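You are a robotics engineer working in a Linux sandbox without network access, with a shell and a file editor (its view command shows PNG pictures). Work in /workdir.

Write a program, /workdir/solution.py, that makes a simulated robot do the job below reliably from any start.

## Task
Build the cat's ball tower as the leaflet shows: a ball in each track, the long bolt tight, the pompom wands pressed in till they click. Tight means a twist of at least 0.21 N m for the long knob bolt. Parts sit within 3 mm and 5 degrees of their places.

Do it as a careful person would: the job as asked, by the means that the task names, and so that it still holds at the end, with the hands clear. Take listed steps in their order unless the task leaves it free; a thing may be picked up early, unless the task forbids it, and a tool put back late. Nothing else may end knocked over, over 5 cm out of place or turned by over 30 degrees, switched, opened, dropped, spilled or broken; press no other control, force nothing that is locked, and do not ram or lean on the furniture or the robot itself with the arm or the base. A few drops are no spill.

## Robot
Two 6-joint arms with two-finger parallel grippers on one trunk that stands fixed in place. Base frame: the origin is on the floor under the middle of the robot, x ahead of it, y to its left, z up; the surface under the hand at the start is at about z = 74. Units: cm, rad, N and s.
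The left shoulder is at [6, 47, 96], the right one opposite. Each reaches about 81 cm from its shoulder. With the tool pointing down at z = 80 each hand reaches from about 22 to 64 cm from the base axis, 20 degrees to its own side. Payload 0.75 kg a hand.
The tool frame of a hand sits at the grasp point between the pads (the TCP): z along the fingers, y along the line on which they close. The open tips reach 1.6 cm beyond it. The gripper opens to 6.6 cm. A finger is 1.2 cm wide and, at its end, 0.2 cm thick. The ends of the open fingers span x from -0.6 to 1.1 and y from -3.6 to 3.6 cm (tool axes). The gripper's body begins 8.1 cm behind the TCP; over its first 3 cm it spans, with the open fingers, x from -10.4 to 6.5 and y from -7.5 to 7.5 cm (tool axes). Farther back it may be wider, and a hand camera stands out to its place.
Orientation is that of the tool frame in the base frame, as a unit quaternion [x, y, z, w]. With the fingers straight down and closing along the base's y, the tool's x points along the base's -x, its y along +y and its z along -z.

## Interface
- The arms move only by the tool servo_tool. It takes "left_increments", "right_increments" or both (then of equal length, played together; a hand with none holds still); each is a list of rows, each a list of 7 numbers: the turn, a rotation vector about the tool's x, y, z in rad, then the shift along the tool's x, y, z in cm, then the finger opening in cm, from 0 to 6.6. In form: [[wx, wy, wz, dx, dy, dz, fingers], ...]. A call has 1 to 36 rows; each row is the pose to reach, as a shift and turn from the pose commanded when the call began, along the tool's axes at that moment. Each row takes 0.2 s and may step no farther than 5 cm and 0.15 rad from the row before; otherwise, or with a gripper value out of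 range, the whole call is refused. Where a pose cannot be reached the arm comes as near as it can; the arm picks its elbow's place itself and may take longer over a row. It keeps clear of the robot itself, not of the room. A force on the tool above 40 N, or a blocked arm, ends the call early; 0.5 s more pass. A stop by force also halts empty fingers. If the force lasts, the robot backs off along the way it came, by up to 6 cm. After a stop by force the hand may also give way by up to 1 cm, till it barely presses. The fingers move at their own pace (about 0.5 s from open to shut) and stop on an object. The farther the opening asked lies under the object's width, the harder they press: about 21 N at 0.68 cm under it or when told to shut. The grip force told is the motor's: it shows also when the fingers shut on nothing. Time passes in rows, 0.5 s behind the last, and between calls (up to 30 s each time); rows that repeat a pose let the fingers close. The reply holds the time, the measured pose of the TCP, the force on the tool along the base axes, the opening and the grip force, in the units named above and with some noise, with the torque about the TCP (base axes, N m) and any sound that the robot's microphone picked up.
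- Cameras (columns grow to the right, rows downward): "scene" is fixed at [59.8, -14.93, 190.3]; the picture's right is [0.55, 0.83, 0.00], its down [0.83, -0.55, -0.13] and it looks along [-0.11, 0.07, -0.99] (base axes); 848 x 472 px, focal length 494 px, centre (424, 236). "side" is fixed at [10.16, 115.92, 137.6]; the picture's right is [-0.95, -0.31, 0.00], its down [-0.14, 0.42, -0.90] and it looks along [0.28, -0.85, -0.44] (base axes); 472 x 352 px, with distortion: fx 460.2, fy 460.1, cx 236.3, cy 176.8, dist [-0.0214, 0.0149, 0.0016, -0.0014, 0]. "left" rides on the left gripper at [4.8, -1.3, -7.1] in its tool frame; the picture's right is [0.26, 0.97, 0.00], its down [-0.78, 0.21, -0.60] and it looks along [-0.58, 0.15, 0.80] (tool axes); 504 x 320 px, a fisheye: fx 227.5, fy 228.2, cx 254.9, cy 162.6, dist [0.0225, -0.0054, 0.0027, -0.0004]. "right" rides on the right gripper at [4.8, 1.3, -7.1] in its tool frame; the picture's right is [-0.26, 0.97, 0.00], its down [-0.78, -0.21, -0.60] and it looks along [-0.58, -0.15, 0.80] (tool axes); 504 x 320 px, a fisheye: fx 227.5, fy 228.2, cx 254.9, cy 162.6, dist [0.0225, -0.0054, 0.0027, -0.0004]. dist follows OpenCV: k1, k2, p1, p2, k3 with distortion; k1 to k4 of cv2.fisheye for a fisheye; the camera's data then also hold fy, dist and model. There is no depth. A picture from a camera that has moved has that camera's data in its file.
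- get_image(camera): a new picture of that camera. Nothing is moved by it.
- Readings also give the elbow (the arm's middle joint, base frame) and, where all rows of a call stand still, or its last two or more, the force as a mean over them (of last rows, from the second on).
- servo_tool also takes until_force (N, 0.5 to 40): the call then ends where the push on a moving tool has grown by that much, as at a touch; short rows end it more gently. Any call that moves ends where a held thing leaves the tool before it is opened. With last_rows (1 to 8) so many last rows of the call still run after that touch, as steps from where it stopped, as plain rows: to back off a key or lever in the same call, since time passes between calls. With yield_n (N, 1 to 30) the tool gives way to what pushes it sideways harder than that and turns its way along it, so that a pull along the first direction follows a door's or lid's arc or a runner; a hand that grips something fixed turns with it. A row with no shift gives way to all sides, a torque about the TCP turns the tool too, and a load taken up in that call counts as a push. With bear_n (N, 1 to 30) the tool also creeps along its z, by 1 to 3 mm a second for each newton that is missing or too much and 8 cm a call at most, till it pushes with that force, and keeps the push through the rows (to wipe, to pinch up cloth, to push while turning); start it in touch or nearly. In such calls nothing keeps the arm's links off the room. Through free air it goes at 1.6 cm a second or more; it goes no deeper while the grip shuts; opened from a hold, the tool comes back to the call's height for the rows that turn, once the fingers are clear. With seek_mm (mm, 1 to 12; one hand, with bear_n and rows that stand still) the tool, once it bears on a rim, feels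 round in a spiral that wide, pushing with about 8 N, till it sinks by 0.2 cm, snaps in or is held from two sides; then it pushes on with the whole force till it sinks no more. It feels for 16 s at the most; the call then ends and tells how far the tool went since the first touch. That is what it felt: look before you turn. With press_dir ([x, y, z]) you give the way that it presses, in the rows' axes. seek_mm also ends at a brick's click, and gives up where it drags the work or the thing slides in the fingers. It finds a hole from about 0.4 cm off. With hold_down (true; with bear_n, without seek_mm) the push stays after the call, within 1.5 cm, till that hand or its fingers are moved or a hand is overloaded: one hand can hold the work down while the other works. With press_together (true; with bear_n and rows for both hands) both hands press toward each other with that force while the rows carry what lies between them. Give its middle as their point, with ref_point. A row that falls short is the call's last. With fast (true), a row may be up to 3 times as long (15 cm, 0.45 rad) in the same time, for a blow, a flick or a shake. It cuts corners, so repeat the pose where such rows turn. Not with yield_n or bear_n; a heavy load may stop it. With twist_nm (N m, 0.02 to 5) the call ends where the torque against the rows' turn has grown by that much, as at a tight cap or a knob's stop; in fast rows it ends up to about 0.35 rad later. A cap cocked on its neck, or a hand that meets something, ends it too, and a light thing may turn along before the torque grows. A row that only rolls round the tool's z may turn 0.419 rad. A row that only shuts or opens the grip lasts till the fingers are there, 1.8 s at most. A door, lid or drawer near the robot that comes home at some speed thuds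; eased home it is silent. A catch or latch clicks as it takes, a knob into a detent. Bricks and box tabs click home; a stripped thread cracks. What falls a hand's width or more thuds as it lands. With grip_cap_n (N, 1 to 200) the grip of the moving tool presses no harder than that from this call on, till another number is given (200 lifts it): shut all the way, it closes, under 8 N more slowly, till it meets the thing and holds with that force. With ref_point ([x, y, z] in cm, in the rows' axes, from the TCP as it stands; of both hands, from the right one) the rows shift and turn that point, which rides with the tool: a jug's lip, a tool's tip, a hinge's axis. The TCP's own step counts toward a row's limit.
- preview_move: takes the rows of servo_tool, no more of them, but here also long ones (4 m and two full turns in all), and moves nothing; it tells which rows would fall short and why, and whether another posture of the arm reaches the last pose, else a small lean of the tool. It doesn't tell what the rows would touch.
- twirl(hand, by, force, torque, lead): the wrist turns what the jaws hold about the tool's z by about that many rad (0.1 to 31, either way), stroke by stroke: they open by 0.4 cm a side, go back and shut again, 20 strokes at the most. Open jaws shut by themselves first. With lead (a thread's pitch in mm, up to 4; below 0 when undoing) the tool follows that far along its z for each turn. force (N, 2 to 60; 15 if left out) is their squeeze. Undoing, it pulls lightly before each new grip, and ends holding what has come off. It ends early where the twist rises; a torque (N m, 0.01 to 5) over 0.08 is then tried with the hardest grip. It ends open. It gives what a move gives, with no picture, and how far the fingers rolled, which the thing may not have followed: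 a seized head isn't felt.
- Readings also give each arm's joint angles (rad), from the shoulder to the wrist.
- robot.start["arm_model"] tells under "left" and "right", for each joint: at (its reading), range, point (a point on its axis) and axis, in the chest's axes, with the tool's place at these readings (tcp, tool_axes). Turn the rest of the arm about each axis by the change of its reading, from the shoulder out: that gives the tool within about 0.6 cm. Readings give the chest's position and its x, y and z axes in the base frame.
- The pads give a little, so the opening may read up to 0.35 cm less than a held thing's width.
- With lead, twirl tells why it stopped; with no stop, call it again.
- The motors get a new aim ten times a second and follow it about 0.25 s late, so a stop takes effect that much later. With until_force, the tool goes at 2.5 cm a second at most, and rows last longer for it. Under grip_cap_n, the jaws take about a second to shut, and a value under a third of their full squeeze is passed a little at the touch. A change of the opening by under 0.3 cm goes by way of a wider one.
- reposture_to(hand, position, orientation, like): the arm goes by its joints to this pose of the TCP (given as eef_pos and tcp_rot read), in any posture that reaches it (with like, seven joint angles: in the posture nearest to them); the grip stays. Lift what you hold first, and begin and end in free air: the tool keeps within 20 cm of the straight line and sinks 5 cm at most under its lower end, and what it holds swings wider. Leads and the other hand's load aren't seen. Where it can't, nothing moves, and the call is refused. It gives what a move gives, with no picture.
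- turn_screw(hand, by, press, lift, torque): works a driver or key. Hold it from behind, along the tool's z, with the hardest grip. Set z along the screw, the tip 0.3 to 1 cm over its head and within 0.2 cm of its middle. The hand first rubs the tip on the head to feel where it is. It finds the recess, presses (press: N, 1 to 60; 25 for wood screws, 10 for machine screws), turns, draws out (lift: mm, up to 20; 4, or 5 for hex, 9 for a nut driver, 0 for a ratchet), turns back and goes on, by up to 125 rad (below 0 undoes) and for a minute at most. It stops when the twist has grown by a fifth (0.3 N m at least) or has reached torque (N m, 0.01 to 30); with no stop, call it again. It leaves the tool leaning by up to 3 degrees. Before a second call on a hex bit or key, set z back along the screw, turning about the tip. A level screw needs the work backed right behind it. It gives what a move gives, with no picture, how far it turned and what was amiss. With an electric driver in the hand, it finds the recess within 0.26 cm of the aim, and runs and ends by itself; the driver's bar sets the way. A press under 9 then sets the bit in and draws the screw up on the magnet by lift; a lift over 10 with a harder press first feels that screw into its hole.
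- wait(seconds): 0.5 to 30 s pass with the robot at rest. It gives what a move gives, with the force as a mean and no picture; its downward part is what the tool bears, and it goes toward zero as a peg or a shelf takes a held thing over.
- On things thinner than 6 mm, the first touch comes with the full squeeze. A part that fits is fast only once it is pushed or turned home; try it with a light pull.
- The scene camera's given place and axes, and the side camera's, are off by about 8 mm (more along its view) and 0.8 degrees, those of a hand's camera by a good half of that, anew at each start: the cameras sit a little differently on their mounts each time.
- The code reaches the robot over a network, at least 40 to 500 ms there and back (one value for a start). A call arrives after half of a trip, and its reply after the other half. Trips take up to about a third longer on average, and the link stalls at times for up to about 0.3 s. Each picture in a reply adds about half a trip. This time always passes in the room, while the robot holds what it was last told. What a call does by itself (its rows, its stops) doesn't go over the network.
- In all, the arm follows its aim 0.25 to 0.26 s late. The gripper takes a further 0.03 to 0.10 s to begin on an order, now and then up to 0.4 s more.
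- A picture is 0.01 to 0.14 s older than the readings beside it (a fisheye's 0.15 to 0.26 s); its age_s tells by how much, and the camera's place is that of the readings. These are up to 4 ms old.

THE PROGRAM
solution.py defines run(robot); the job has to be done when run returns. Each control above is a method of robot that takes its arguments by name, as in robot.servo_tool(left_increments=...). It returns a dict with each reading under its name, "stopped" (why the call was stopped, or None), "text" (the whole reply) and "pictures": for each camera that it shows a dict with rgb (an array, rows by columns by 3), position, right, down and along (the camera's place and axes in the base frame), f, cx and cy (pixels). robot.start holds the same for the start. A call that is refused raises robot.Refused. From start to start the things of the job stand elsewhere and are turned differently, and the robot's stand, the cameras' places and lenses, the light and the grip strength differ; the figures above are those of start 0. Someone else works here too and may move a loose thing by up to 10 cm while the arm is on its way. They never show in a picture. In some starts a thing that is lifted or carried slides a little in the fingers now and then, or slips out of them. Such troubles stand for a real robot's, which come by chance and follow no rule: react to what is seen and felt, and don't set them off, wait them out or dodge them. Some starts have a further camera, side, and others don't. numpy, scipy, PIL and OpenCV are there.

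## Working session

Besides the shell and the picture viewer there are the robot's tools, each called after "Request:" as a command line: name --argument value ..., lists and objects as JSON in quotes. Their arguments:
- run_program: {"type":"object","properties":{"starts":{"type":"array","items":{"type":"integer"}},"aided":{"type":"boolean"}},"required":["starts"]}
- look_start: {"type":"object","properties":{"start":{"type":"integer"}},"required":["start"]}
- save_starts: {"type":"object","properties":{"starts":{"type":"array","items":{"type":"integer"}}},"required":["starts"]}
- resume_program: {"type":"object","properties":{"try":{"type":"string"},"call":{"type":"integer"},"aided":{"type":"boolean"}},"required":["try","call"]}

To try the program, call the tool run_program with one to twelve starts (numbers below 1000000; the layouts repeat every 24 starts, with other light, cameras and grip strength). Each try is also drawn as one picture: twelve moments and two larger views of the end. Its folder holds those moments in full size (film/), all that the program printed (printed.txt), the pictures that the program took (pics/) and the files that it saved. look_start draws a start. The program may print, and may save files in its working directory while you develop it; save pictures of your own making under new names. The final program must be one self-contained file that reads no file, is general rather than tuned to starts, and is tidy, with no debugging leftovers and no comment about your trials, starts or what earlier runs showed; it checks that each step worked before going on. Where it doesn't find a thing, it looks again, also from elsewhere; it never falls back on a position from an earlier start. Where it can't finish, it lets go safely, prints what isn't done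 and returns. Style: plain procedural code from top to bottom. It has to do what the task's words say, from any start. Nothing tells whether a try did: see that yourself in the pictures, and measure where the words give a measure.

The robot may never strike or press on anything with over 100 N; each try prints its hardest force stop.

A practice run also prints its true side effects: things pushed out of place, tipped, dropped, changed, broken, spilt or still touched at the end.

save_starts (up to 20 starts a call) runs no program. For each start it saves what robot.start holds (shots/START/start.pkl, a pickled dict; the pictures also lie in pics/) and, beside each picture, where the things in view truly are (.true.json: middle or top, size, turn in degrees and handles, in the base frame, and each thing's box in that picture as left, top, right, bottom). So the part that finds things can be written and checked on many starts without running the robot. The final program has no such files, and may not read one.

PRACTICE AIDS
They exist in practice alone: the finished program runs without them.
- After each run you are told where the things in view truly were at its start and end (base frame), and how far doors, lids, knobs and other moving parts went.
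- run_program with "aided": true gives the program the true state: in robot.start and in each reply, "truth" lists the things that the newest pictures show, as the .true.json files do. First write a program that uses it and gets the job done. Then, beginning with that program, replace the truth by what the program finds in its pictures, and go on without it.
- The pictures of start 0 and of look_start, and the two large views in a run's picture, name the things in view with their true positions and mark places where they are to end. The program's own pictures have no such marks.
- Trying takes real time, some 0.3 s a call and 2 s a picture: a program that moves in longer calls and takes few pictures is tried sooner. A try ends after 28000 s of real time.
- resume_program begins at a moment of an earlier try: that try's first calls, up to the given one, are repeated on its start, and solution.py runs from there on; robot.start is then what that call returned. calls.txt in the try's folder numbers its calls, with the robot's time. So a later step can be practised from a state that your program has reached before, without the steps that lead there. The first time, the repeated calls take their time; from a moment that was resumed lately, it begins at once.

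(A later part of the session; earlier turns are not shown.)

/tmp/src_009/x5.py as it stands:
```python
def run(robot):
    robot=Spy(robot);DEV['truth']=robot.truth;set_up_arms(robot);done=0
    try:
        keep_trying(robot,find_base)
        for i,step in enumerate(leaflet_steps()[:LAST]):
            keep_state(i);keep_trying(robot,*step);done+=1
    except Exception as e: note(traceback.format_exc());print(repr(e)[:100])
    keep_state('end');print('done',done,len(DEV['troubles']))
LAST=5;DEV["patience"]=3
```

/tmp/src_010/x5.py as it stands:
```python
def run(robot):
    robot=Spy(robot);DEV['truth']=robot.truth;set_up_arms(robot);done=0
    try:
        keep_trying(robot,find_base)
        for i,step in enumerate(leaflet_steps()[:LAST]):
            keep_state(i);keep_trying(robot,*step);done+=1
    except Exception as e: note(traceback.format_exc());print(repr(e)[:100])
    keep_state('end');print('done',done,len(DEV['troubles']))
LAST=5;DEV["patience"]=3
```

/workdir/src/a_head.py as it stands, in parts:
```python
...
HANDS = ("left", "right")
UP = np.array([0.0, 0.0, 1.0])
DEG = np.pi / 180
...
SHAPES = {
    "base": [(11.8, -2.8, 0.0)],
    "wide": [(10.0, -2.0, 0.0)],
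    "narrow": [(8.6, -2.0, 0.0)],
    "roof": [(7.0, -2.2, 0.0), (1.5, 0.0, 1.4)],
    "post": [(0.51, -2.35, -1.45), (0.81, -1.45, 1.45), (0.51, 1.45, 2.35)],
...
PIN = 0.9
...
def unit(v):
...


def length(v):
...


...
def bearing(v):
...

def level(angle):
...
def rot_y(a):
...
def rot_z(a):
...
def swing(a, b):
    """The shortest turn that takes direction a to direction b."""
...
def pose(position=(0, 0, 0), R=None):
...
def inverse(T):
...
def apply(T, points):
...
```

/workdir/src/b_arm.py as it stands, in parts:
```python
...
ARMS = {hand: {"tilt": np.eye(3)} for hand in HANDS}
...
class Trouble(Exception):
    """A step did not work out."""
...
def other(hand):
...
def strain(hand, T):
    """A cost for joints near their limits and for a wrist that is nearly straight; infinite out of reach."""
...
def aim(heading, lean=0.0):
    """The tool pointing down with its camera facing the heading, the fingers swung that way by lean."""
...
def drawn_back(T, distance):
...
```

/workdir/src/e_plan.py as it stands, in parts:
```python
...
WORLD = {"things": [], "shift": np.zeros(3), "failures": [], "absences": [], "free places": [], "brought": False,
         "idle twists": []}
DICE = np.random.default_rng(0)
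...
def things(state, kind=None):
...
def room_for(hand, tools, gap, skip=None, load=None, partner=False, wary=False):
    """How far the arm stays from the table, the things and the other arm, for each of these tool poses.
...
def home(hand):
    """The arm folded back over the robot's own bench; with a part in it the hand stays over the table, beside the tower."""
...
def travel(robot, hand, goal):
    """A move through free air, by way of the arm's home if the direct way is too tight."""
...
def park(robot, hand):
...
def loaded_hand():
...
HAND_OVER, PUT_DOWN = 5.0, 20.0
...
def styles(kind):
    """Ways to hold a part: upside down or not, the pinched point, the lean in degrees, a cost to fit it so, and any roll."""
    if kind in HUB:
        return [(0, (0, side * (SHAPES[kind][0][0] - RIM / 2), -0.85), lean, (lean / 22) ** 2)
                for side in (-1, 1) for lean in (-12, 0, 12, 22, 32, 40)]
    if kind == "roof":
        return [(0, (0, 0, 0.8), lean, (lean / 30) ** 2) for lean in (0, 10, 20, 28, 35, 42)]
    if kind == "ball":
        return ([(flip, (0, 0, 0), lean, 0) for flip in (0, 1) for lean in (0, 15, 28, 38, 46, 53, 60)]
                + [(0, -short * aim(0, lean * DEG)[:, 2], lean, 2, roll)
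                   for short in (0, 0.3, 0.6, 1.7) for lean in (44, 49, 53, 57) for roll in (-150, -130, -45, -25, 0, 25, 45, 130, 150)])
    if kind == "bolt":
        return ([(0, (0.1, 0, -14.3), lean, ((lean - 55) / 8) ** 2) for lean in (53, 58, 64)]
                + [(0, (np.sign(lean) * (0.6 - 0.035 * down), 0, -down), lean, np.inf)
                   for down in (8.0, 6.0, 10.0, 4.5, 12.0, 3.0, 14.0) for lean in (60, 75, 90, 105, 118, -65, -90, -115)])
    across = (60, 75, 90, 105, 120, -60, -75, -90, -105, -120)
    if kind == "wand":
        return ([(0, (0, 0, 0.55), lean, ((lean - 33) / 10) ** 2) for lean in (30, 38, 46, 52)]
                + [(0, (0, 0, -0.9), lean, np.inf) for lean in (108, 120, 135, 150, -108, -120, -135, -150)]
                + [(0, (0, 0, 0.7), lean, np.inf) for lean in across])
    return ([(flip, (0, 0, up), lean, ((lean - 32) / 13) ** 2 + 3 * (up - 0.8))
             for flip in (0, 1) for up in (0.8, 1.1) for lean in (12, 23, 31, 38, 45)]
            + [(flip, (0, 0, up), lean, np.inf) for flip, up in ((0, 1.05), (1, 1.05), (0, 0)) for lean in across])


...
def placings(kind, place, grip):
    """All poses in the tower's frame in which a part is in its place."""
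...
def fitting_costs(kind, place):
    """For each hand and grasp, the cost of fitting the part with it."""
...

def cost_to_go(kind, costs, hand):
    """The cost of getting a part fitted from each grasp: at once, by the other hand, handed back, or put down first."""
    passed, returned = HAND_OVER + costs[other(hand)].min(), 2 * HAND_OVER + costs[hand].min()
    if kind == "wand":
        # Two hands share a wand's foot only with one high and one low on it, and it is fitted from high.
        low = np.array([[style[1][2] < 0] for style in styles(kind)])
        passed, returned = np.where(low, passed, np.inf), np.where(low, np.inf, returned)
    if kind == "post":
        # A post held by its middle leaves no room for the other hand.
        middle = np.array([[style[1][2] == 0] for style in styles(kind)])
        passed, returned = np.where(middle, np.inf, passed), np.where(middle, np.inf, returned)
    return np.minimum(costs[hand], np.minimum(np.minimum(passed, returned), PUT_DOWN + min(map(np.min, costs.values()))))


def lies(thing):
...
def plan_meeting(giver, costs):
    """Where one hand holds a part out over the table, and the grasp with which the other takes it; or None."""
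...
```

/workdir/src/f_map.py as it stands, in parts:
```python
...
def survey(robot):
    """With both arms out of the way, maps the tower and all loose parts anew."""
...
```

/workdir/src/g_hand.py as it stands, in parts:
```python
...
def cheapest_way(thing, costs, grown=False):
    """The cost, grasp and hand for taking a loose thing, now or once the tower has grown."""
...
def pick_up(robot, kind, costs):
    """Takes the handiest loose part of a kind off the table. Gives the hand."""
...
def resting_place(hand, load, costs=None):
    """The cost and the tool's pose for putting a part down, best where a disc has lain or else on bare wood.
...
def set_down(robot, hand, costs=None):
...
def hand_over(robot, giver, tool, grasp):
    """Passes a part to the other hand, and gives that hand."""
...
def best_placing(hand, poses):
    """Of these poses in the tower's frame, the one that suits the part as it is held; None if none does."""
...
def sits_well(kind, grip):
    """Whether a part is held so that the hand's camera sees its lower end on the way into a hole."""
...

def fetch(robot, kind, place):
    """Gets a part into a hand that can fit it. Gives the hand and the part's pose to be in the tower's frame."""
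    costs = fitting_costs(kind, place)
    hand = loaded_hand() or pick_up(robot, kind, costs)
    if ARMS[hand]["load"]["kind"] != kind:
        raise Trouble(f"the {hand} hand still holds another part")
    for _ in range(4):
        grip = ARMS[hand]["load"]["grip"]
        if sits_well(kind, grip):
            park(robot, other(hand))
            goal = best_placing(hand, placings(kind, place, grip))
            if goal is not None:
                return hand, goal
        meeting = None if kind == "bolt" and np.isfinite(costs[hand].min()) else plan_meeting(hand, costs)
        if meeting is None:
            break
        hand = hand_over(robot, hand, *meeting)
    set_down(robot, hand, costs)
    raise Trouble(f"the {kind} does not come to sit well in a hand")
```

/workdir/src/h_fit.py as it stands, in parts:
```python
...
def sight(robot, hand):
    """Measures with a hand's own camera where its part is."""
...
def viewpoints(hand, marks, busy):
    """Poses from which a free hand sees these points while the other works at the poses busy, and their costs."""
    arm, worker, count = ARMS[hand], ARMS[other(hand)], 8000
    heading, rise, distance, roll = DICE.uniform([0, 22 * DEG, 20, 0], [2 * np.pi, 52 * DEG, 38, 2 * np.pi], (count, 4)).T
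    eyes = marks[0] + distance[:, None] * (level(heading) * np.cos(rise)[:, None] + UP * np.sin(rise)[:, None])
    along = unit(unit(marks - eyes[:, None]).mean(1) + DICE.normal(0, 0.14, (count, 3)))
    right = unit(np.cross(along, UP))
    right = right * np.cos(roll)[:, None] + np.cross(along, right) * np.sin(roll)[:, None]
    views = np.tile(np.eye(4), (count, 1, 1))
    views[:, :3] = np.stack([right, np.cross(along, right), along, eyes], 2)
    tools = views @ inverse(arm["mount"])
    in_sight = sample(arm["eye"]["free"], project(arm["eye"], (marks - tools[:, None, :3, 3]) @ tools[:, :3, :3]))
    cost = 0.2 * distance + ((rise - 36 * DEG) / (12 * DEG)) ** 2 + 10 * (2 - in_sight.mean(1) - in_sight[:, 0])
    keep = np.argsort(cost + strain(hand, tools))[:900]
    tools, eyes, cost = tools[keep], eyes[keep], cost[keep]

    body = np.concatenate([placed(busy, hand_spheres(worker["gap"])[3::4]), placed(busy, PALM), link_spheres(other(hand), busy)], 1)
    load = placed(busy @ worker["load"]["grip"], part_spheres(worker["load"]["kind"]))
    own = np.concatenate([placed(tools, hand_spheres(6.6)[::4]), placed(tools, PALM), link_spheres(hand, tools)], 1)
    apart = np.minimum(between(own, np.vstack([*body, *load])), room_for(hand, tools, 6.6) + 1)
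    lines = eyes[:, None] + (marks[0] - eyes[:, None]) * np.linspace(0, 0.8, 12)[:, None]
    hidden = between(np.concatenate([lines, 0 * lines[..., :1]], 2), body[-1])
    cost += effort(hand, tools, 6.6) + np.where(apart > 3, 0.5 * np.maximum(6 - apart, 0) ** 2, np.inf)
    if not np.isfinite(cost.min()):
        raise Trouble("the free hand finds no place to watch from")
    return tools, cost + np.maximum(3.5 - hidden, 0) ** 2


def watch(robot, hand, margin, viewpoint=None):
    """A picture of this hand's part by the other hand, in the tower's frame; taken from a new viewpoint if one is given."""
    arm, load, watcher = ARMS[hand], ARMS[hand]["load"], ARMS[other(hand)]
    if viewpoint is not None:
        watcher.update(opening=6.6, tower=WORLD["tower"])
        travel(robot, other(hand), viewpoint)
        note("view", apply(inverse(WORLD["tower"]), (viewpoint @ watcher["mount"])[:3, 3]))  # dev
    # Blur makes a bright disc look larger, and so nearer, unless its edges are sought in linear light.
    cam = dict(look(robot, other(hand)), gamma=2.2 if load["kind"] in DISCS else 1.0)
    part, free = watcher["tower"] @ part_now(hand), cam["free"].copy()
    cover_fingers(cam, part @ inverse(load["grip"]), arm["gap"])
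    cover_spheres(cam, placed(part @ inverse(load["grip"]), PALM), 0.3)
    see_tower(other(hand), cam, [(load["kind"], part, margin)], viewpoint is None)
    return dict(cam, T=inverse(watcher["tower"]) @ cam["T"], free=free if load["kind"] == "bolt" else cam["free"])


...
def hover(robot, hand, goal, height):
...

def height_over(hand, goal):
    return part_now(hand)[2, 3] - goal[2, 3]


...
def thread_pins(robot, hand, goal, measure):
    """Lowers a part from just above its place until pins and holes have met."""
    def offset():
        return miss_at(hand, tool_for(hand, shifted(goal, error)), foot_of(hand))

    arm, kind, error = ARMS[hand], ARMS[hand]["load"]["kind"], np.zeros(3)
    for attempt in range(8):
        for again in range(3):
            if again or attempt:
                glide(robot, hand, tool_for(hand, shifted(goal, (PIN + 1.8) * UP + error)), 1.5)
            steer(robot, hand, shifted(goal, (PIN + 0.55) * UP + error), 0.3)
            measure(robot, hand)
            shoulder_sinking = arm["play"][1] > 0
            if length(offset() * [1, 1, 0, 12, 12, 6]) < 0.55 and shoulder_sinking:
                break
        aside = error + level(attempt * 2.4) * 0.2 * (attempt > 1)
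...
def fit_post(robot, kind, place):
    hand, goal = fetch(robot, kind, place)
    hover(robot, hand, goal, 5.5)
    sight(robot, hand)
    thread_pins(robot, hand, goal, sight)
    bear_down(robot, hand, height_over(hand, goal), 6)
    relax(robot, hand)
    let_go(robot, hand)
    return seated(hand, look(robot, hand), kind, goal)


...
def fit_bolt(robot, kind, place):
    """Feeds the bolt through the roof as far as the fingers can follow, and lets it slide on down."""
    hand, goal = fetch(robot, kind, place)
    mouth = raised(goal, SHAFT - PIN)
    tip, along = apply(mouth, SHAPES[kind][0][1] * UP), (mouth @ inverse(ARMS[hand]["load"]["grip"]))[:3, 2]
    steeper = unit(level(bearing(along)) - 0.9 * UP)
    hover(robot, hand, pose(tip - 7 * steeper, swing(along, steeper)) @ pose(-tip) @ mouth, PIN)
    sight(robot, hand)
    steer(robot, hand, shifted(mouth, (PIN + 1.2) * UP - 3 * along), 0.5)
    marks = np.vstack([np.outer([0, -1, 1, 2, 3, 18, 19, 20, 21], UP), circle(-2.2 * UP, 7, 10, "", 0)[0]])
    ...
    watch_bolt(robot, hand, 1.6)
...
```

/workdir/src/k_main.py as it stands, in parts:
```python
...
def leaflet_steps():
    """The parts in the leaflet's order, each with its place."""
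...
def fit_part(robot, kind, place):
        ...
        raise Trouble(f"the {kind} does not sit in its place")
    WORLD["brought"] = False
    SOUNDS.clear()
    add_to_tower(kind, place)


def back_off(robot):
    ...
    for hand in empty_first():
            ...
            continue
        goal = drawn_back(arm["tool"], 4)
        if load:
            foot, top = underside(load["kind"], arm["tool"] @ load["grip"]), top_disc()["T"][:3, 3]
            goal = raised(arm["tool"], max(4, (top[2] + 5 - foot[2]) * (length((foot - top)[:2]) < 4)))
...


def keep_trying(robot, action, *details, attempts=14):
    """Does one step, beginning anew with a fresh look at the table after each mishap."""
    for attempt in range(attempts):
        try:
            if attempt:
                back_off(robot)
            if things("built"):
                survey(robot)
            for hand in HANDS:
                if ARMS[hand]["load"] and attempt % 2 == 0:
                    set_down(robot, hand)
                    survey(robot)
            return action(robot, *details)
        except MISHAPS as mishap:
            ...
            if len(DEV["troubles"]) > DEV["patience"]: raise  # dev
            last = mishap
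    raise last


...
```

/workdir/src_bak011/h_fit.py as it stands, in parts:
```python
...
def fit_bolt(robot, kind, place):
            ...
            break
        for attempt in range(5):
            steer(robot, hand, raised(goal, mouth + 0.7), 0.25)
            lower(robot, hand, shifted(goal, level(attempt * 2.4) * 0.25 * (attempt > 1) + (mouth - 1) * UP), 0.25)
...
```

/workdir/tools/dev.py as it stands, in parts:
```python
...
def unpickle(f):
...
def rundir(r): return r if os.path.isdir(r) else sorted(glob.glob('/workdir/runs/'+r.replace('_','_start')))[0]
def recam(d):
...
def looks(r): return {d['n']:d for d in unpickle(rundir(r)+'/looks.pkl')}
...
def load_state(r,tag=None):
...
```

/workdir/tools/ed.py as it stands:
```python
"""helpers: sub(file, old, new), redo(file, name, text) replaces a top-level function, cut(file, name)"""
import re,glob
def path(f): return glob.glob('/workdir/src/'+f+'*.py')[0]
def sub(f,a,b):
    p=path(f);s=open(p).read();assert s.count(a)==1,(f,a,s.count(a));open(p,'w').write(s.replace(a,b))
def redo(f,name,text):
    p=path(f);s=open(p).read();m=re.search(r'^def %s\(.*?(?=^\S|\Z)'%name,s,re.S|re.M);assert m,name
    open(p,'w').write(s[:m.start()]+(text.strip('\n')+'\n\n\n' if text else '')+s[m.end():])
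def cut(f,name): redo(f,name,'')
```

```bash
cd /workdir && cat > tools/t.py <<'EOF'
import sys; sys.path.insert(0,'tools')
from ed import *
# 1 no wand hand-overs
sub('e','''                + [(0, (0, 0, -0.9), lean, np.inf) for lean in (108, 120, 135, 150, -108, -120, -135, -150)]
''','')
redo('e','cost_to_go','''
def cost_to_go(kind, costs, hand):
    """The cost of getting a part fitted from each grasp: at once, by the other hand, handed back, or put down first."""
    handed = min(HAND_OVER + costs[other(hand)].min(), 2 * HAND_OVER + costs[hand].min())
    # A wand's foot, or a post held by its middle, leaves no room for the other hand.
    crowded = np.array([[kind == "wand" or kind == "post" and style[1][2] == 0] for style in styles(kind)])
    return np.minimum(costs[hand], np.minimum(np.where(crowded, np.inf, handed), PUT_DOWN + min(map(np.min, costs.values()))))
''')
redo('g','fetch','''
def fetch(robot, kind, place):
    """Gets a part into a hand that can fit it. Gives the hand and the part's pose to be in the tower's frame."""
    costs = fitting_costs(kind, place)
    hand = loaded_hand() or pick_up(robot, kind, costs)
    if ARMS[hand]["load"]["kind"] != kind:
        raise Trouble(f"the {hand} hand still holds another part")
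    for _ in range(4):
        park(robot, other(hand))
        grip = ARMS[hand]["load"]["grip"]
        goal = best_placing(hand, placings(kind, place, grip)) if sits_well(kind, grip) else None
        if goal is not None:
            return hand, goal
        keeps = kind == "wand" or kind == "bolt" and np.isfinite(costs[hand].min())
        meeting = None if keeps else plan_meeting(hand, costs)
        if meeting is None:
            break
        hand = hand_over(robot, hand, *meeting)
    set_down(robot, hand, costs)
    raise Trouble(f"the {kind} does not come to sit well in a hand")
''')
EOF
python3 tools/t.py; cat src/b_arm.py; cat tools/dev.py
```

```text
# ---------------------------------------------------------------- arms

UPPER_ARM, FOREARM, HAND_LENGTH, SHOULDER_ZERO = 30.594, 30.0, 19.98, 1.375
LOWEST = np.array([-2.25, -1.15, 0.3, -2.55, 0.08, -3.02])
HIGHEST = np.array([2.25, 1.218, 2.75, 2.55, 2.17, 3.02])
RESERVE = np.array([0.09, 0.003, 0.08, 0.09, 0.05, 0.09])
SOFTNESS = np.array([4.0, 4.0, 5.0, 10.0, 8.0, 10.0]) / 1000
PINCH = np.array([0.25, 0.0, 1.1])
# Cross-sections of a finger: z, least x, greatest x, inner y, outer y.
FINGER = np.array([(1.6, -0.25, 0.75, 0.0, 0.2), (-0.5, -1.0, 1.2, 0.2, 1.1), (-2.8, -1.83, 1.66, 0.43, 2.1),
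                   (-3.7, -2.15, 1.9, 0.5, 2.4), (-4.6, -2.5, 2.7, 0.55, 2.6), (-5.6, -2.8, 3.05, 0.6, 2.7),
                   (-6.4, -2.8, 3.0, 0.6, 2.8), (-8.0, -2.8, 2.7, 0.6, 3.2)])
# Spheres (x, y, z, radius) round the rest of the hand.
PALM = np.array([(0, y, -9.8, 2.5) for y in (-5.3, -2.7, 0, 2.7, 5.3)]
                + [(x, y, -9.0, 1.0) for x in (-1.4, 1.4) for y in (-6.8, 6.8)]
                + [(5.4, y, -8.1, 1.4) for y in (-1.3, 1.3)] + [(-8.8, y, -11.9, 3.0) for y in (-0.7, 0.7)]
                + [(-0.5, 0, -12, 3.7), (0, 0, -16, 3.5), (0, 0, -20, 4.0)])
# An arm's tilt turns its tool's orientation as read into the one it really has; all poses here are the real ones.
ARMS = {hand: {"tilt": np.eye(3)} for hand in HANDS}
SOUNDS = []


class Trouble(Exception):
    """A step did not work out."""


# A picture with nothing of use in it can also leave the sums without a result.
MISHAPS = (Trouble, ValueError, IndexError, ArithmeticError, cv2.error)


def other(hand):
    return "left" if hand == "right" else "right"


def tool_pose(hand, q):
    waist = rot_z(q[0])
    forearm = waist @ rot_y(q[1] + q[2] - np.pi / 2)
    R = forearm @ rot_x(q[3]) @ rot_y(q[4]) @ rot_x(q[5]) @ rot_y(np.pi / 2)
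    upper = waist @ rot_y(q[1] - SHOULDER_ZERO)
    reach = UPPER_ARM * upper[:, 0] + FOREARM * forearm[:, 0] + HAND_LENGTH * R[:, 2]
    return pose(ARMS[hand]["shoulder"] + reach, ARMS[hand]["tilt"] @ R)


def joints(hand, T):
    """Joint angles for one pose or many; beyond its reach the arm is stretched."""
    R = ARMS[hand]["tilt"].T @ T[..., :3, :3]
    wrist = T[..., :3, 3] - HAND_LENGTH * R[..., 2] - ARMS[hand]["shoulder"]
    waist = np.arctan2(wrist[..., 1], wrist[..., 0])
    rise = np.arcsin(wrist[..., 2] / length(wrist))
    d = np.clip(length(wrist), 5, 60.45)
    above = np.arccos((UPPER_ARM ** 2 + d * d - FOREARM ** 2) / (2 * UPPER_ARM * d))
    dip = np.arccos((FOREARM ** 2 + d * d - UPPER_ARM ** 2) / (2 * FOREARM * d)) - rise
    out = level(waist)
    x = out * np.cos(dip)[..., None] - UP * np.sin(dip)[..., None]
    z = out * np.sin(dip)[..., None] + UP * np.cos(dip)[..., None]
    W = np.stack([x, level(waist + np.pi / 2), z], -2) @ R
    shoulder = SHOULDER_ZERO - rise - above
    return np.stack([waist, shoulder, np.pi / 2 - shoulder + dip, np.arctan2(W[..., 1, 2], -W[..., 2, 2]),
                     np.arccos(np.clip(W[..., 0, 2], -1, 1)), np.arctan2(W[..., 0, 1], -W[..., 0, 0])], -1)


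def slack(hand, T):
    """The least angle by which the joints stay inside their working range; below zero out of reach."""
    q = joints(hand, T)
    return (np.minimum(q - LOWEST, HIGHEST - q) - RESERVE).min(-1)


def strain(hand, T):
    """A cost for joints near their limits and for a wrist that is nearly straight; infinite out of reach."""
    margin, bend = slack(hand, T), joints(hand, T)[..., 4]
    return np.where(margin > 0, 80 * np.maximum(0.3 - margin, 0) ** 2 + 30 * np.maximum(0.62 - bend, 0) ** 2, np.inf)


def jacobian_at(hand, q):
    T = tool_pose(hand, q)
    return np.array([step_to(T, tool_pose(hand, q + d)) for d in np.eye(6) * 1e-4]).T / 1e-4


def friction(hand, q):
    """By how much each joint's command has to lead it: the middle and the half width of the band in which it sticks."""
    out = max(length((apply(tool_pose(hand, q), [0, 0, -14]) - ARMS[hand]["shoulder"])[:2]) - 31, -8)
    return (np.array([0, -0.65 * out, 1, 0, -2, 0]) / 1000, np.array([3.5, 15 + 0.32 * out, 6, 3, 4, 3]) / 1000)


def listen(reply):
    if reply.get("heard"):
        SOUNDS.append(str(reply["heard"]))
    return reply


def take_readings(reply):
    for hand, arm in ARMS.items():
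        arm["tool"] = pose(reply[hand + "_eef_pos"], arm["tilt"] @ Rotation.from_quat(reply[hand + "_tcp_rot"]).as_matrix())
        arm["gap"] = reply[hand + "_finger_gap"]
        arm["force"] = np.array(reply[hand + "_contact_force"])
        arm["torque"] = np.array(reply[hand + "_wrist_torque"])
    return listen(reply)


def set_up_arms(robot):
    take_readings(robot.start)
    for hand, arm in ARMS.items():
        shoulder = np.add(robot.start["arm_model"][hand]["point"][1], robot.start["chest position"])
        arm.update(shoulder=shoulder, command=arm["tool"], opening=6.6, drift=np.zeros(6), play=np.zeros(6), trust=0.5, load=None)
        arm["eye"] = camera(robot.start["pictures"][hand])
        arm["eye"]["T"] = arm["mount"] = find_mount(arm["eye"], hand, arm["gap"])
        cover_fingers(arm["eye"], np.eye(4), 6.6)


def forget_command(hand):
    """After a call that ends by itself the command lies near the tool; the next free move tells the rest."""
    ARMS[hand].update(command=ARMS[hand]["tool"], trust=0.0)


def resting(hand):
    """Whether something bears the tool up with more force than the joints' friction can feign."""
    return ARMS[hand]["force"][2] > 17


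def row(hand, T):
    arm = ARMS[hand]
    step, axes = step_to(arm["command"], T), arm["command"][:3, :3].T
    return [float(value) for value in (*axes @ step[3:], *axes @ arm["tilt"] @ step[:3], arm["opening"])]


def send(robot, hand, commands, **options):
    """Plays commanded poses, one a row. Gives the last reply."""
    arm = ARMS[hand]
    rows = [arm["command"]]
    for T in commands:
        start, step = rows[-1], step_to(rows[-1], T)
        count = int(max(length(step[:3]) / 4.9, length(step[3:]) / 0.147)) + 1
        rows += [nudged(start, step * (k + 1) / count) for k in range(count)]
    for first in range(1, len(rows), 36):
        part = rows[first:first + 36]
        try:
            reply = take_readings(robot.servo_tool(**{hand + "_increments": [row(hand, T) for T in part]}, **options))
        except robot.Refused as refusal:
            raise Trouble(f"a move was refused: {refusal}")
        arm["command"] = part[-1]
        short = any("out of reach" in name for name in reply)
        if reply["stopped"] or short:
            forget_command(hand)
            break
    if arm["load"] and arm["gap"] < 0.4 * WIDTHS[arm["load"]["kind"]] - 0.06:
        arm["load"]["state"], arm["load"] = "loose", None
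        raise Trouble("a part slipped out of the fingers")
    if short or reply["stopped"] and not options:
        raise Trouble("the arm was stopped on its way")
    return reply


def follow(robot, hand, path, push=None, rest=1, free=True, **options):
    """Takes the joints along a path, one entry a row, leading each by its friction and by a wanted push (N)."""
    arm = ARMS[hand]
    start = joints(hand, arm["tool"])
    middle, band = friction(hand, start)
    state = np.clip((joints(hand, arm["command"]) - start - arm["drift"] - middle) / band, -1, 1)
    path = np.array([start] + list(path))
    commands = []
    for k in range(1, len(path)):
        state = np.clip(state + (path[min(k + 1, len(path) - 1)] - path[k - 1]) / 0.001, -1, 1)
        middle, band = friction(hand, path[k])
        q = path[k] + middle + band * state + arm["drift"]
        if push is not None:
            q = q + SOFTNESS * (jacobian_at(hand, path[k])[:3].T @ push[k - 1]) / 100
        commands.append(tool_pose(hand, np.clip(q, LOWEST, HIGHEST)))
    arm["play"] = state
    reply = send(robot, hand, commands + commands[-1:] * rest, **options)
    if free and not reply["stopped"] and not resting(hand):
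        miss = np.clip(path[-1] - joints(hand, arm["tool"]), -0.04, 0.04)
        arm["drift"] = np.clip(arm["drift"] + (1 - arm["trust"]) * miss * (np.abs(state) > 0.9), -0.06, 0.06)
        arm["trust"] = 0.5
    return reply


def paced(hand, path, speed):
    """Picks rows from a finely divided joint path so that the tool starts and stops gently."""
    poses = [tool_pose(hand, q) for q in path]
    steps = np.array([step_to(a, b) for a, b in zip(poses, poses[1:])])
    cost = np.max([length(steps[:, :3]), length(steps[:, 3:]) * 32, np.abs(np.diff(path, axis=0)).max(1) * 26], 0)
    along = np.r_[0, np.cumsum(cost + 1e-6)]
    count = 1
    while True:
        k = np.arange(count)
        strides = np.minimum(speed * np.minimum(0.3 + 0.5 * k, 0.15 + 0.35 * k[::-1]), speed)
        if strides.sum() >= along[-1]:
            break
        count += 1
    marks = np.cumsum(strides) * along[-1] / strides.sum()
    return np.array([np.interp(marks, along, joint) for joint in np.transpose(path)]).T


def line(A, B, count):
    step = step_to(A, B)
    return np.array([nudged(A, step * share) for share in np.linspace(0, 1, count)])


def glide(robot, hand, goal, speed=2.5, **options):
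    """A straight move; speed in cm a row."""
    return follow(robot, hand, paced(hand, joints(hand, line(ARMS[hand]["tool"], goal, 16)), speed), **options)


def miss_at(hand, goal, point):
    """The shift and turn that a point riding with the tool still has to make."""
    return step_to(ARMS[hand]["tool"] @ pose(point), goal @ pose(point))


def inch(robot, hand, miss, point):
    """One small step, made mostly by the joints that need not turn back for it."""
    arm = ARMS[hand]
    q = joints(hand, arm["tool"])
    jacobian = jacobian_at(hand, q)
    jacobian[:3] += np.cross(jacobian[3:].T, arm["tool"][:3, :3] @ point).T
    weight = np.array([30, 30, 12, 45, 45, 60])
    reluctance = np.array([150, 60, 100, 40, 40, 20]) + np.array([225, 900, 150, 60, 60, 30]) * [1 - arm["play"], 1 + arm["play"]]
    system = np.vstack([np.hstack([jacobian, -jacobian]) * weight[:, None], np.diag(reluctance.ravel())])
    step = np.subtract(*nnls(system, np.r_[miss * weight, np.zeros(12)])[0].reshape(2, 6))
    play = np.where(np.abs(step) > 0.0006, np.sign(step), arm["play"])
    step = np.clip(step, -0.03, 0.03) + 0.6 * friction(hand, q)[1] * (play - arm["play"])
    arm["play"] = play
    send(robot, hand, [tool_pose(hand, np.clip(joints(hand, arm["command"]) + step, LOWEST, HIGHEST))])


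def trim(robot, hand, goal, point=PINCH, within=0.1):
    for _ in range(4):
        miss = miss_at(hand, goal, point)
        note("trim", miss * [1, 1, 1, 57, 57, 57])  # dev
        if length(miss * [1, 1, 0.6, 0, 0, 2]) < within or ARMS[hand]["force"][2] > 12 and miss[2] < 0:
            break
        inch(robot, hand, miss, point)


def settle(robot, hand, goal, point=PINCH, within=0.1, speed=1.5):
    """A straight move that ends exactly."""
    for _ in range(2):
        glide(robot, hand, goal, speed)
        if length(miss_at(hand, goal, point)[:3]) < 0.5 or resting(hand):
            break
    trim(robot, hand, goal, point, within)


def adjust(robot, hand, goal, point=PINCH, within=0.12):
    """Like settle, but by small steps alone where the tool is nearly there."""
    far = length(miss_at(hand, goal, point) * [1, 1, 1, 12, 12, 12]) > 0.6
    (settle if far else trim)(robot, hand, goal, point, within)


def relax(robot, hand, kept=0.0):
    """Eases the push off the tool where it stands, but for this share of it."""
    arm = ARMS[hand]
    q = joints(hand, arm["tool"])
    limp = q + friction(hand, q)[0] + arm["drift"]
    push = joints(hand, arm["command"]) - limp
    send(robot, hand, [tool_pose(hand, limp + share * push) for share in np.linspace(1, kept, 5)[1:]])


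def stretched(hand, T, most):
    """The pose, leant outward about the finger ends as little as it takes to keep the shoulder off its stop."""
    point = apply(T, PINCH)
    axis = level(bearing(point - ARMS[hand]["shoulder"]) - np.pi / 2)
    poses = np.array([pinching(point, rot(lean * axis) @ T[:3, :3]) for lean in np.linspace(0, most, 25)])
    return poses[np.maximum(joints(hand, poses)[:, 1], HIGHEST[1] - 0.003).argmin()]


def touch_down(robot, hand, way):
    """Goes on along the fingers, this far at most, until they rest on the table."""
    arm, start = ARMS[hand], ARMS[hand]["tool"]
    for depth in np.arange(0.6, way, 0.3):
        goal = stretched(hand, drawn_back(start, -depth), 15 * DEG)
        if joints(hand, goal)[1] > HIGHEST[1]:
            break
        follow(robot, hand, [np.clip(joints(hand, goal), LOWEST, HIGHEST)], free=False)
        note("touch", depth, miss_at(hand, goal, PINCH)[:3], arm["force"])  # dev
        if arm["force"][2] > 11 and miss_at(hand, goal, PINCH)[2] < -0.3:
            return relax(robot, hand)


def fingers(robot, hand, opening, **options):
    ARMS[hand]["opening"] = float(np.clip(opening, 0, 6.6))
    return send(robot, hand, [ARMS[hand]["command"]] * 2, **options)


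def aim(heading, lean=0.0):
    """The tool pointing down with its camera facing the heading, the fingers swung that way by lean."""
    return rot_z(heading) @ rot_y(-lean) @ np.diag([-1.0, 1.0, -1.0])


def hand_spheres(gap):
    """Spheres (x, y, z, radius) in the tool's frame that stand for a hand; its fingers are bare points."""
    heights = np.array([1.6, 1.1, 0.5, -0.2, -1.0, -1.9, -2.8, -3.7, -4.6, -5.6, -6.8])
    x0, x1, y0, y1 = (np.interp(-heights, -FINGER[:, 0], column) for column in FINGER.T[1:])
    points = [np.stack([x, side * (gap / 2 + y), heights, 0 * x], 1)
              for side in (-1, 1) for x in (x0, (x0 + x1) / 2, x1) for y in (y0, y1)]
    return np.vstack(points + [PALM])


def placed(T, spheres):
    """Spheres that ride on one pose or many, in the base frame."""
    centres = spheres[:, :3] @ np.swapaxes(T[..., :3, :3], -1, -2) + T[..., None, :3, 3]
    return np.concatenate([centres, np.broadcast_to(spheres[:, 3:], centres.shape[:-1] + (1,))], -1)


def link_spheres(hand, T):
    q = joints(hand, T)
    shoulder, wrist = ARMS[hand]["shoulder"], T[..., None, :3, 3] - HAND_LENGTH * T[..., None, :3, 2]
    rise = SHOULDER_ZERO - q[..., 1:2]
    elbow = (shoulder + UPPER_ARM * (level(q[..., 0]) * np.cos(rise) + UP * np.sin(rise)))[..., None, :]
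    shares = np.linspace(0, 1, 7)[:-1, None]
    centres = np.concatenate([shoulder + (elbow - shoulder) * shares, elbow + (wrist - elbow) * shares], -2)
    return np.concatenate([centres, np.full(centres.shape[:-1] + (1,), 4.3)], -1)


def pinching(point, R):
    """The tool's pose with this orientation and the middle of its finger ends on this point."""
    return pose(np.asarray(point, float) - R @ PINCH, R)


def drawn_back(T, distance):
    return T @ pose(-distance * UP)


import sys; sys.path.insert(0,'/workdir/tools')
import pickle,glob,os,json,time
for f in sorted(glob.glob('/workdir/src/[a-w]_*.py')): exec(compile(open(f).read(),f,'exec'))
from mont import mont
np.set_printoptions(precision=2,suppress=True,linewidth=200)
def draw(cam,items,s=1.0,mask=True,text=None):
    im=np.clip(cam['rgb'][...,::-1],0,255).astype(np.uint8).copy()
    if mask:
        e=cv2.morphologyEx((cam['free']>.5).astype(np.uint8),cv2.MORPH_GRADIENT,np.ones((2,2),np.uint8))>0; im[e]=(255,80,0)
    im=cv2.resize(im,None,fx=s,fy=s,interpolation=cv2.INTER_CUBIC)
    for T,model in items:
        for e in edges_for(cam,T,model):
            for u in project(cam,apply(T,e[0])):
                if np.abs(u).max()<3000: cv2.circle(im,tuple(np.round((u+.5)*s-.5).astype(int)),int(s>1.9),(255,0,255) if e[3] in('white','teal','bright') else (0,255,0),-1)
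    if text: cv2.putText(im,text,(3,im.shape[0]-6),0,.45,(255,255,255),1)
    return im
def unpickle(f):
    out=[]
    if not os.path.exists(f): return out
    with open(f,'rb') as F:
        while True:
            try: out.append(pickle.load(F))
            except Exception: return out
def rundir(r): return r if os.path.isdir(r) else sorted(glob.glob('/workdir/runs/'+r.replace('_','_start')))[0]
def recam(d):
    raw=cv2.imdecode(d['png'],1);cam=dict(d,raw=raw,rgb=cv2.GaussianBlur(raw[...,::-1].astype(np.float32),(0,0),.6),cues={})
    cam['free']=np.ones(raw.shape[:2],np.float32)
    if 'tool' in d: cover_fingers(cam,d['tool'],d['gap'])
    return cam
def looks(r): return {d['n']:d for d in unpickle(rundir(r)+'/looks.pkl')}
ARMS['left']['shoulder']=np.array([6.01,46.99,96.01]);ARMS['right']['shoulder']=np.array([6.01,-47.01,96.01])
def note(*a,**k): pass
keep_fit=keep_look=note_part=note
def set_built(b):
    WORLD['things']=[];WORLD['tower']=np.eye(4)
    for k,p in b: add_to_tower(k,p)
def frames(r):
    """per look: (n, look dict, list of fits, log text after it)"""
    import re
    L=looks(r);F=unpickle(rundir(r)+'/fits.pkl');parts=re.split(r'\] look (\d+) ',open(rundir(r)+'/log.txt').read());txt=dict(zip(map(int,parts[1::2]),parts[2::2]))
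    return [(n,L[n],[f[1:] for f in F if f[0]==n],txt.get(n,'')) for n in L]
def load_state(r,tag=None):
    S=unpickle(rundir(r)+'/states.pkl');s=S[0] if tag is None else [s for s in S if s[2]==tag][0]
    for h in HANDS: ARMS[h].update(s[3][h])
    WORLD.update(s[4]);WORLD['things']=[t for t in WORLD['things'] if t['kind'] in SHAPES];return s
```

```bash
cd /workdir && cat runs/019_start*/log.txt | grep -oE "threaded [a-z]+ [0-9]" | sort | uniq -c; cat runs/019_start*/log.txt | grep -oE "TROUBLE .*" | sort | uniq -c | sort -rn
```

```text
     12 threaded bolt 0
     12 threaded narrow 0
    107 threaded post 0
      1 threaded post 1
     12 threaded roof 0
     34 threaded wand 0
      1 threaded wand 1
     12 threaded wide 0
      7 TROUBLE the bolt does not come to sit well in a hand 
      4 TROUBLE the wand is not where it was seen 
      4 TROUBLE no wand is to be seen 
      3 TROUBLE a part slipped out of the fingers 
      2 TROUBLE the wide is not where it was seen 
      2 TROUBLE the tower is not where it was 
      2 TROUBLE the arm was stopped on its way 
      1 TROUBLE the wide has gone from under the hand 
      1 TROUBLE the wide does not go into its place 
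      1 TROUBLE the wand does not come to sit well in a hand 
      1 TROUBLE the roof has gone from under the hand 
      1 TROUBLE the right hand cannot get at the bolt 
      1 TROUBLE the post is not where it was seen 
      1 TROUBLE the narrow has gone from under the hand 
      1 TROUBLE the fingers missed the wand 
      1 TROUBLE the fingers missed the bolt 
      1 TROUBLE the fingers do not get to the wand 
      1 TROUBLE the bolt is not to be seen over the tower 
      1 TROUBLE the bolt has gone from under the hand 
      1 TROUBLE the bolt does not get tight 
```

```bash
cd /workdir && cat > tools/t.py <<'EOF'
import sys; sys.path.insert(0,'tools')
from ed import *
# 3
sub('k','''        goal = drawn_back(arm["tool"], 4)
        if load:
''','''        goals = np.array([drawn_back(arm["tool"], back) for back in (4, 7, 10)])
        goal = goals[np.minimum(room_for(hand, goals, arm["gap"]), 3).argmax()]
        if load:
''')
# 4
sub('h','''def height_over(hand, goal):''','''def overlooking(hand, X, lean, back=0.0):
    """A part's pose tipped about its foot till the hand leans no more than this, and drawn back, for a view of the tower."""
    load = ARMS[hand]["load"]
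    foot, along = apply(X, SHAPES[load["kind"]][0][1] * UP), (X @ inverse(load["grip"]))[:3, 2]
    steeper = aim(bearing(along), min(np.arccos(min(-along[2], 1)), lean))[:, 2]
    return pose(foot - back * steeper, swing(along, steeper)) @ pose(-foot) @ X


def height_over(hand, goal):''')
sub('h','''    hand, goal = fetch(robot, kind, place)
    hover(robot, hand, goal, 5.5)
    sight(robot, hand)
    thread_pins(robot, hand, goal, sight)
    for force''','''    hand, goal = fetch(robot, kind, place)
    hover(robot, hand, overlooking(hand, goal, 40 * DEG), 5.5)
    sight(robot, hand)
    thread_pins(robot, hand, goal, sight)
    for force''')
sub('h','''    tip, along = apply(mouth, SHAPES[kind][0][1] * UP), (mouth @ inverse(ARMS[hand]["load"]["grip"]))[:3, 2]
    steeper = unit(level(bearing(along)) - 0.9 * UP)
    hover(robot, hand, pose(tip - 7 * steeper, swing(along, steeper)) @ pose(-tip) @ mouth, PIN)
    sight(robot, hand)
''','''    hover(robot, hand, overlooking(hand, mouth, 48 * DEG, 7), PIN)
    sight(robot, hand)
    along = (mouth @ inverse(ARMS[hand]["load"]["grip"]))[:3, 2]
''')
# 5
sub('h','    for attempt in range(8):\n        for again','    for attempt in range(5):\n        for again')
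sub('h','''    keep = np.argsort(cost + strain(hand, tools))[:900]
''','''    for eye in WORLD["viewpoints"]:
        cost += 10 * np.maximum(1 - length(unit(eyes - marks[0]) - unit(eye - marks[0])) / 0.6, 0)
    keep = np.argsort(cost + strain(hand, tools))[:900]
''')
sub('h','''    """Poses from which a free hand sees these points while the other works at the poses busy, and their costs."""
''','''    """Poses from which a free hand sees these points while the other works at the poses busy, and their costs.

    Those from which it has watched the same part in vain cost more.
    """
''')
sub('h','''        travel(robot, other(hand), viewpoint)
''','''        travel(robot, other(hand), viewpoint)
        WORLD["viewpoints"].append((viewpoint @ watcher["mount"])[:3, 3])
''')
sub('e','''         "idle twists": []}''','''         "viewpoints": [], "idle twists": []}''')
sub('k','''    WORLD["brought"] = False
''','''    WORLD.update(brought=False, viewpoints=[])
''')
sub('k','''            for hand in HANDS:
                if ARMS[hand]["load"] and attempt % 2 == 0:
                    set_down(robot, hand)
                    survey(robot)
''','''            if loaded_hand() and (not attempt or mishaps_with_load > 1):
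                set_down(robot, loaded_hand())
                survey(robot)
            if not loaded_hand():
                mishaps_with_load = 0
''')
sub('k','''    for attempt in range(attempts):
        try:
            if attempt:
                back_off''','''    mishaps_with_load = 0
    for attempt in range(attempts):
        try:
            if attempt:
                back_off''')
sub('k','''            last = mishap
''','''            last, mishaps_with_load = mishap, mishaps_with_load + 1
''')
EOF
python3 tools/t.py; sed -n '/^def keep_trying/,/^def clear_hands/p' src/k_main.py
```

```text
def keep_trying(robot, action, *details, attempts=14):
    """Does one step, beginning anew with a fresh look at the table after each mishap."""
    mishaps_with_load = 0
    for attempt in range(attempts):
        try:
            if attempt:
                back_off(robot)
            if things("built"):
                survey(robot)
            if loaded_hand() and (not attempt or mishaps_with_load > 1):
                set_down(robot, loaded_hand())
                survey(robot)
            if not loaded_hand():
                mishaps_with_load = 0
            return action(robot, *details)
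        except MISHAPS as mishap:
            note("TROUBLE", mishap, "" if isinstance(mishap, Trouble) else traceback.format_exc())  # dev
            DEV["troubles"].append(str(mishap))  # dev
            if len(DEV["troubles"]) > DEV["patience"]: raise  # dev
            last, mishaps_with_load = mishap, mishaps_with_load + 1
    raise last


def clear_hands(robot):
```

```bash
cd /workdir && cat > tools/t.py <<'EOF'
import sys; sys.path.insert(0,'tools')
from ed import *
sub('k','if loaded_hand() and (not attempt or mishaps_with_load > 1):','if loaded_hand() and mishaps_with_load % 2 == 0:')
sub('k','''    """Does one step, beginning anew with a fresh look at the table after each mishap."""''','''    """Does one step, beginning anew with a fresh look after each mishap, and with a fresh grasp after two with one part."""''')
EOF
python3 tools/t.py; cat > tools/t.py <<'EOF'
from dev import *
# lying wands: which grasps, and what follows after laying down
import copy
for run in ('019_124','019_136'):
    S=unpickle(rundir(run)+'/states.pkl'); print([s[2] for s in S])
    load_state(run,17)
    print({k:type(v).__name__ for k,v in WORLD.items()})
    print([(t['kind'],t['state'],t['T'][:3,3].round(1), t['T'][:3,2].round(2)) for t in WORLD['things'] if t['state']!='built'])
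EOF
OMP_NUM_THREADS=1 python3 tools/t.py; cat src/y_dev.py
```

```text
[0, 1, 2, 3, 4, 5, 6, 7, 8, 9, 10, 11, 12, 13, 14, 15, 'tighten', 16, 17, 18, 'end']
{'things': 'list', 'shift': 'ndarray', 'failures': 'list', 'absences': 'list', 'free places': 'list', 'brought': 'bool', 'viewpoints': 'list', 'idle twists': 'list', 'middle': 'ndarray', 'tower': 'ndarray', 'table ends': 'ndarray', 'area': 'ndarray', 'tube pixel': 'ndarray', 'steps': 'list'}
[('leaflet', 'fixed', array([ 68. , -19.2,  81.7]), array([-0.97,  0.  ,  0.26])), ('wand', 'loose', array([ 58. , -47.8,  75.1]), array([ 0.98, -0.2 ,  0.05])), ('wand', 'held', array([ 51.2, -74.6,  75.1]), array([ 0.09, -0.03,  1.  ])), ('wand', 'loose', array([ 27.2, -65.7,  76.6]), array([-0., -0.,  1.])), ('tube', 'fixed', array([ 56.2, -41.4,  83.4]), array([0., 0., 1.]))]
[0, 1, 2, 3, 4, 5, 6, 7, 8, 9, 10, 11, 12, 13, 14, 15, 'tighten', 16, 17, 18, 'end']
{'things': 'list', 'shift': 'ndarray', 'failures': 'list', 'absences': 'list', 'free places': 'list', 'brought': 'bool', 'viewpoints': 'list', 'idle twists': 'list', 'middle': 'ndarray', 'tower': 'ndarray', 'table ends': 'ndarray', 'area': 'ndarray', 'tube pixel': 'ndarray', 'steps': 'list'}
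[('leaflet', 'fixed', array([ 80.7, -13.6,  81.7]), array([-0.97,  0.  ,  0.26])), ('wand', 'held', array([ 61.7, -69.2,  76.2]), array([0.05, 0.04, 1.  ])), ('wand', 'loose', array([ 42.8, -47.4,  75.5]), array([0.99, 0.11, 0.07])), ('wand', 'loose', array([ 53. , -53.6,  75.4]), array([0.92, 0.38, 0.07])), ('tube', 'doubtful', array([ 41.9, -53.2,  83.4]), array([0., 0., 1.])), ('tube', 'doubtful', array([ 48.5, -52.6,  83.4]), array([0., 0., 1.])), ('tube', 'doubtful', array([ 41.9, -46.6,  83.4]), array([0., 0., 1.])), ('tube', 'doubtful', array([ 69.9, -32.6,  83.4]), array([0., 0., 1.])), ('tube', 'doubtful', array([46.1, 14.4, 83.4]), array([0., 0., 1.])), ('tube', 'doubtful', array([46.3, 23.8, 83.4]), array([0., 0., 1.])), ('tube', 'doubtful', array([40.9, 14.6, 83.4]), array([0., 0., 1.])), ('tube', 'doubtful', array([41.1, 19.2, 83.4]), array([0., 0., 1.])), ('tube', 'doubtful', array([40.9, 10. , 83.4]), array([0., 0., 1.])), ('tube', 'doubtful', array([40.7,  5.2, 83.4]), array([0., 0., 1.])), ('tube', 'doubtful', array([41.1, 24. , 83.4]), array([0., 0., 1.]))]
import pickle, time, traceback, sys
np.set_printoptions(precision=2, suppress=True, linewidth=220)
DEV = {"n": 0, "t": 0.0, "calls": 0, "troubles": [], "patience": 5}


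def note(*a):
    with open("log.txt", "a") as f:
        print("[%d %.0fs]" % (DEV["calls"], DEV["t"]), *[round(float(x), 2) if isinstance(x, (float, np.floating)) else x for x in a], file=f)


def keep_look(cam, hand):
    DEV["n"] += 1
    cam["n"], cam["T0"] = DEV["n"], cam["T"]
    d = {k: v for k, v in cam.items() if k not in ("rgb", "free", "cues")}
    d.update(hand=hand, png=cv2.imencode(".png", DEV["raw"][..., ::-1])[1], call=DEV["calls"])
    if hand in ARMS:
        d.update(tool=ARMS[hand]["tool"], gap=ARMS[hand]["gap"])
    with open("looks.pkl", "ab") as f:
        pickle.dump(d, f)
    note("look", DEV["n"], hand)


def keep_fit(cam, kind, T, quality, prior=None, quiet=False):
    with open("fits.pkl", "ab") as f:
        back = cam["T0"] @ inverse(cam["T"])
        pickle.dump((cam.get("n"), kind, back @ T, quality, None if prior is None else back @ prior, [(t["kind"], t["place"]) for t in things("built")] if kind == "tower" else None), f)
    if not quiet: note("  fit", kind, "q", quality, T[:3, 3], "axis", T[:3, 2], "" if prior is None else step_to(prior, T) * [1, 1, 1, 57, 57, 57])


def keep_state(tag, *extra):
    with open("states.pkl", "ab") as f:
        pickle.dump((DEV["calls"], DEV["t"], tag, {h: dict(a, eye={k: v for k, v in a["eye"].items() if k not in ("rgb", "cues")}) for h, a in ARMS.items()}, {k: v for k, v in globals().get("WORLD", {}).items() if k != "view"}, extra), f)
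    note("STATE", tag)


class Spy:
    def __init__(self, robot):
        self.r = robot
        self.start = robot.start
        self.Refused = robot.Refused
        self.truth = robot.start.get("truth")

    def __getattr__(self, name):
        def call(**k):
            r = getattr(self.r, name)(**k)
            DEV["calls"] += 1
            DEV["t"] = r.get("time_s", DEV["t"])
            if r.get("truth"):
                self.truth = DEV["truth"] = r["truth"]
            if name == "get_image":
                DEV["raw"] = np.asarray(r["pictures"][k["camera"]]["rgb"])
            else:
                with open("moves.pkl", "ab") as f:
                    pickle.dump((DEV["calls"], name, k, {h: ARMS[h].get("command") for h in HANDS}, {a: b for a, b in r.items() if a not in ("pictures", "text")}), f)
            plain = ("eef_pos", "tcp_rot", "contact_force", "wrist_torque", "finger_gap", "grasp_force", "joint angles", "elbow", "mean force", "z of")
            extra = {a: b for a, b in r.items() if b is not None and not a.endswith(plain) and not a.startswith(("chest", "stopped in", "stops so")) and a not in ("text", "truth", "pictures", "time_s", "taken")}
            if extra:
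                note("  !!", name, extra)
            return r
        return call


def true_things(name):
    return [t for t in DEV["truth"] if name in t["name"]]


def note_part(hand, tag="part"):
    X = part_now(hand)
    kind = ARMS[hand]["load"]["kind"]
    extra = ""
    if DEV.get("truth") and tag == "part" and kind in DISCS:
        name = {"wide": "wide", "narrow": "narrow", "roof": "roof"}[kind]
        a, b = true_things(name), true_things("base")
        if a and b:
            R = WORLD["tower"][:3, :3]
            extra = ("TRUE", R.T @ (np.array(a[0]["centre"]) - b[0]["centre"]), "yaw", wrap(a[0]["yaw"] - b[0]["yaw"], 120), "tilt", a[0]["tilt"], "base", b[0]["centre"])
    note("  ", tag, kind, "foot", apply(X, SHAPES[kind][0][1] * UP), "axis", X[:2, 2] * 57.3, "yaw", wrap(bearing(X[:3, 0]) / DEG, 120), "F", ARMS[hand]["force"], *extra)
```

```bash
cd /workdir && cat src/x5.py; cat > tools/t.py <<'EOF'
from dev import *
for run in ('019_124','019_136','019_121'):
    s=load_state(run,17)
    L=[d for d in looks(run).values() if d['hand']=='scene' and d['call']>=s[0]][0]
    WORLD['view']=recam(L)
    for h in HANDS: ARMS[h]['load']=None; ARMS[h]['tool']=home(h)
    place=leaflet_steps()[-1][1]
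    costs=fitting_costs('wand',place); print(run,{h:costs[h].min(1) for h in HANDS})
    base=[t for t in WORLD['things'] if t['state']!='doubtful' and not (t['kind']=='wand' and t['state']!='built')]
    lying=[t for t in things('loose','wand') if lies(t)] or things('loose','wand')
    for head in range(0,360,45):
        w=dict(lying[0]); w['T']=pose([*w['T'][:2,3],75.4],rot_z(head*DEG)@rot_y(86*DEG))
        WORLD['things']=base+[w]
        t0=time.time()
        cost,grasp,hand=cheapest_way(w,costs)
        grip=inverse(grasp); out=[head,hand,round(cost,1),round(np.arccos(-grasp[2,2])/DEG),sits_well('wand',grip)]
        if np.isfinite(cost) and not sits_well('wand',grip):
            w.update(grip=grip,state='held'); ARMS[hand]['load']=w
            c,tool=resting_place(hand,w,costs)
            ARMS[hand]['load']=None
            T=tool@grip; out+=['->',round(c,1),T[:3,3],T[:3,2]]
            w.update(state='loose',T=pose([*T[:2,3],75.4],rot_z(bearing(T[:3,2]))@rot_y(86*DEG)))
            cost,grasp,hand=cheapest_way(w,costs); out+=[hand,round(cost,1),round(np.arccos(-grasp[2,2])/DEG),sits_well('wand',inverse(grasp))]
        print(*out,round(time.time()-t0,1))
EOF
OMP_NUM_THREADS=1 python3 tools/t.py
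```

```text
DEV["patience"]=14
019_124 {'left': array([inf, inf, inf, inf, inf, inf, inf, inf, inf, inf, inf, inf, inf, inf]), 'right': array([0.83, 1.24, 2.93, 5.03,  inf,  inf,  inf,  inf,  inf,  inf,  inf,  inf,  inf,  inf])}
0 right 22.1 90 False -> -42.7 [ 35.38 -46.4   75.68] [ 0.5  -0.86  0.05] right 5.0 46 True 3.5
45 right 21.7 105 False -> -42.5 [ 36.17 -46.11  75.99] [ 0.17 -0.98 -0.  ] right 5.0 46 True 3.8
90 right 21.3 90 False -> -42.7 [ 35.38 -46.4   75.68] [ 0.5  -0.86  0.05] right 5.0 46 True 3.2
135 right 21.9 105 False -> -42.6 [ 36.17 -46.11  75.99] [ 0.17 -0.98 -0.  ] right 5.0 46 True 3.5
180 right 10.8 46 True 0.0
225 right 5.8 46 True 0.0
270 right 5.1 46 True 0.0
315 right 15.3 52 True 0.0
019_136 {'left': array([inf, inf, inf, inf, inf, inf, inf, inf, inf, inf, inf, inf, inf, inf]), 'right': array([0.82, 1.13, 2.81, 4.9 ,  inf,  inf,  inf,  inf,  inf,  inf,  inf,  inf,  inf,  inf])}
0 right 5.1 46 True 0.0
45 right 4.8 46 True 0.0
90 right 5.0 46 True 0.0
135 right 5.7 46 True 0.0
180 right 20.8 90 False -> -43.4 [ 47.13 -35.45  75.9 ] [-0.   -1.    0.05] right 5.0 46 True 4.4
225 right 5.8 46 True 0.0
270 right 5.0 46 True 0.0
315 right 4.8 46 True 0.0
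019_121 {'left': array([6.82, 1.  , 2.57, 4.68,  inf,  inf,  inf,  inf,  inf,  inf,  inf,  inf,  inf,  inf]), 'right': array([0.82, 1.  , 2.61, 4.69,  inf,  inf,  inf,  inf,  inf,  inf,  inf,  inf,  inf,  inf])}
0 right 5.7 52 True 0.0
45 right 4.7 46 True 0.0
90 right 4.8 46 True 0.0
135 right 6.3 46 True 0.0
180 right 20.8 90 False -> -43.7 [ 43.32 -25.19  75.98] [-0.76  0.64  0.05] right 4.9 46 True 4.5
225 right 12.8 52 True 0.0
270 right 21.2 90 False -> -43.7 [ 39.65 -22.11  75.98] [ 0.76 -0.64  0.05] right 4.7 46 True 4.2
315 right 12.0 52 True 0.0
```

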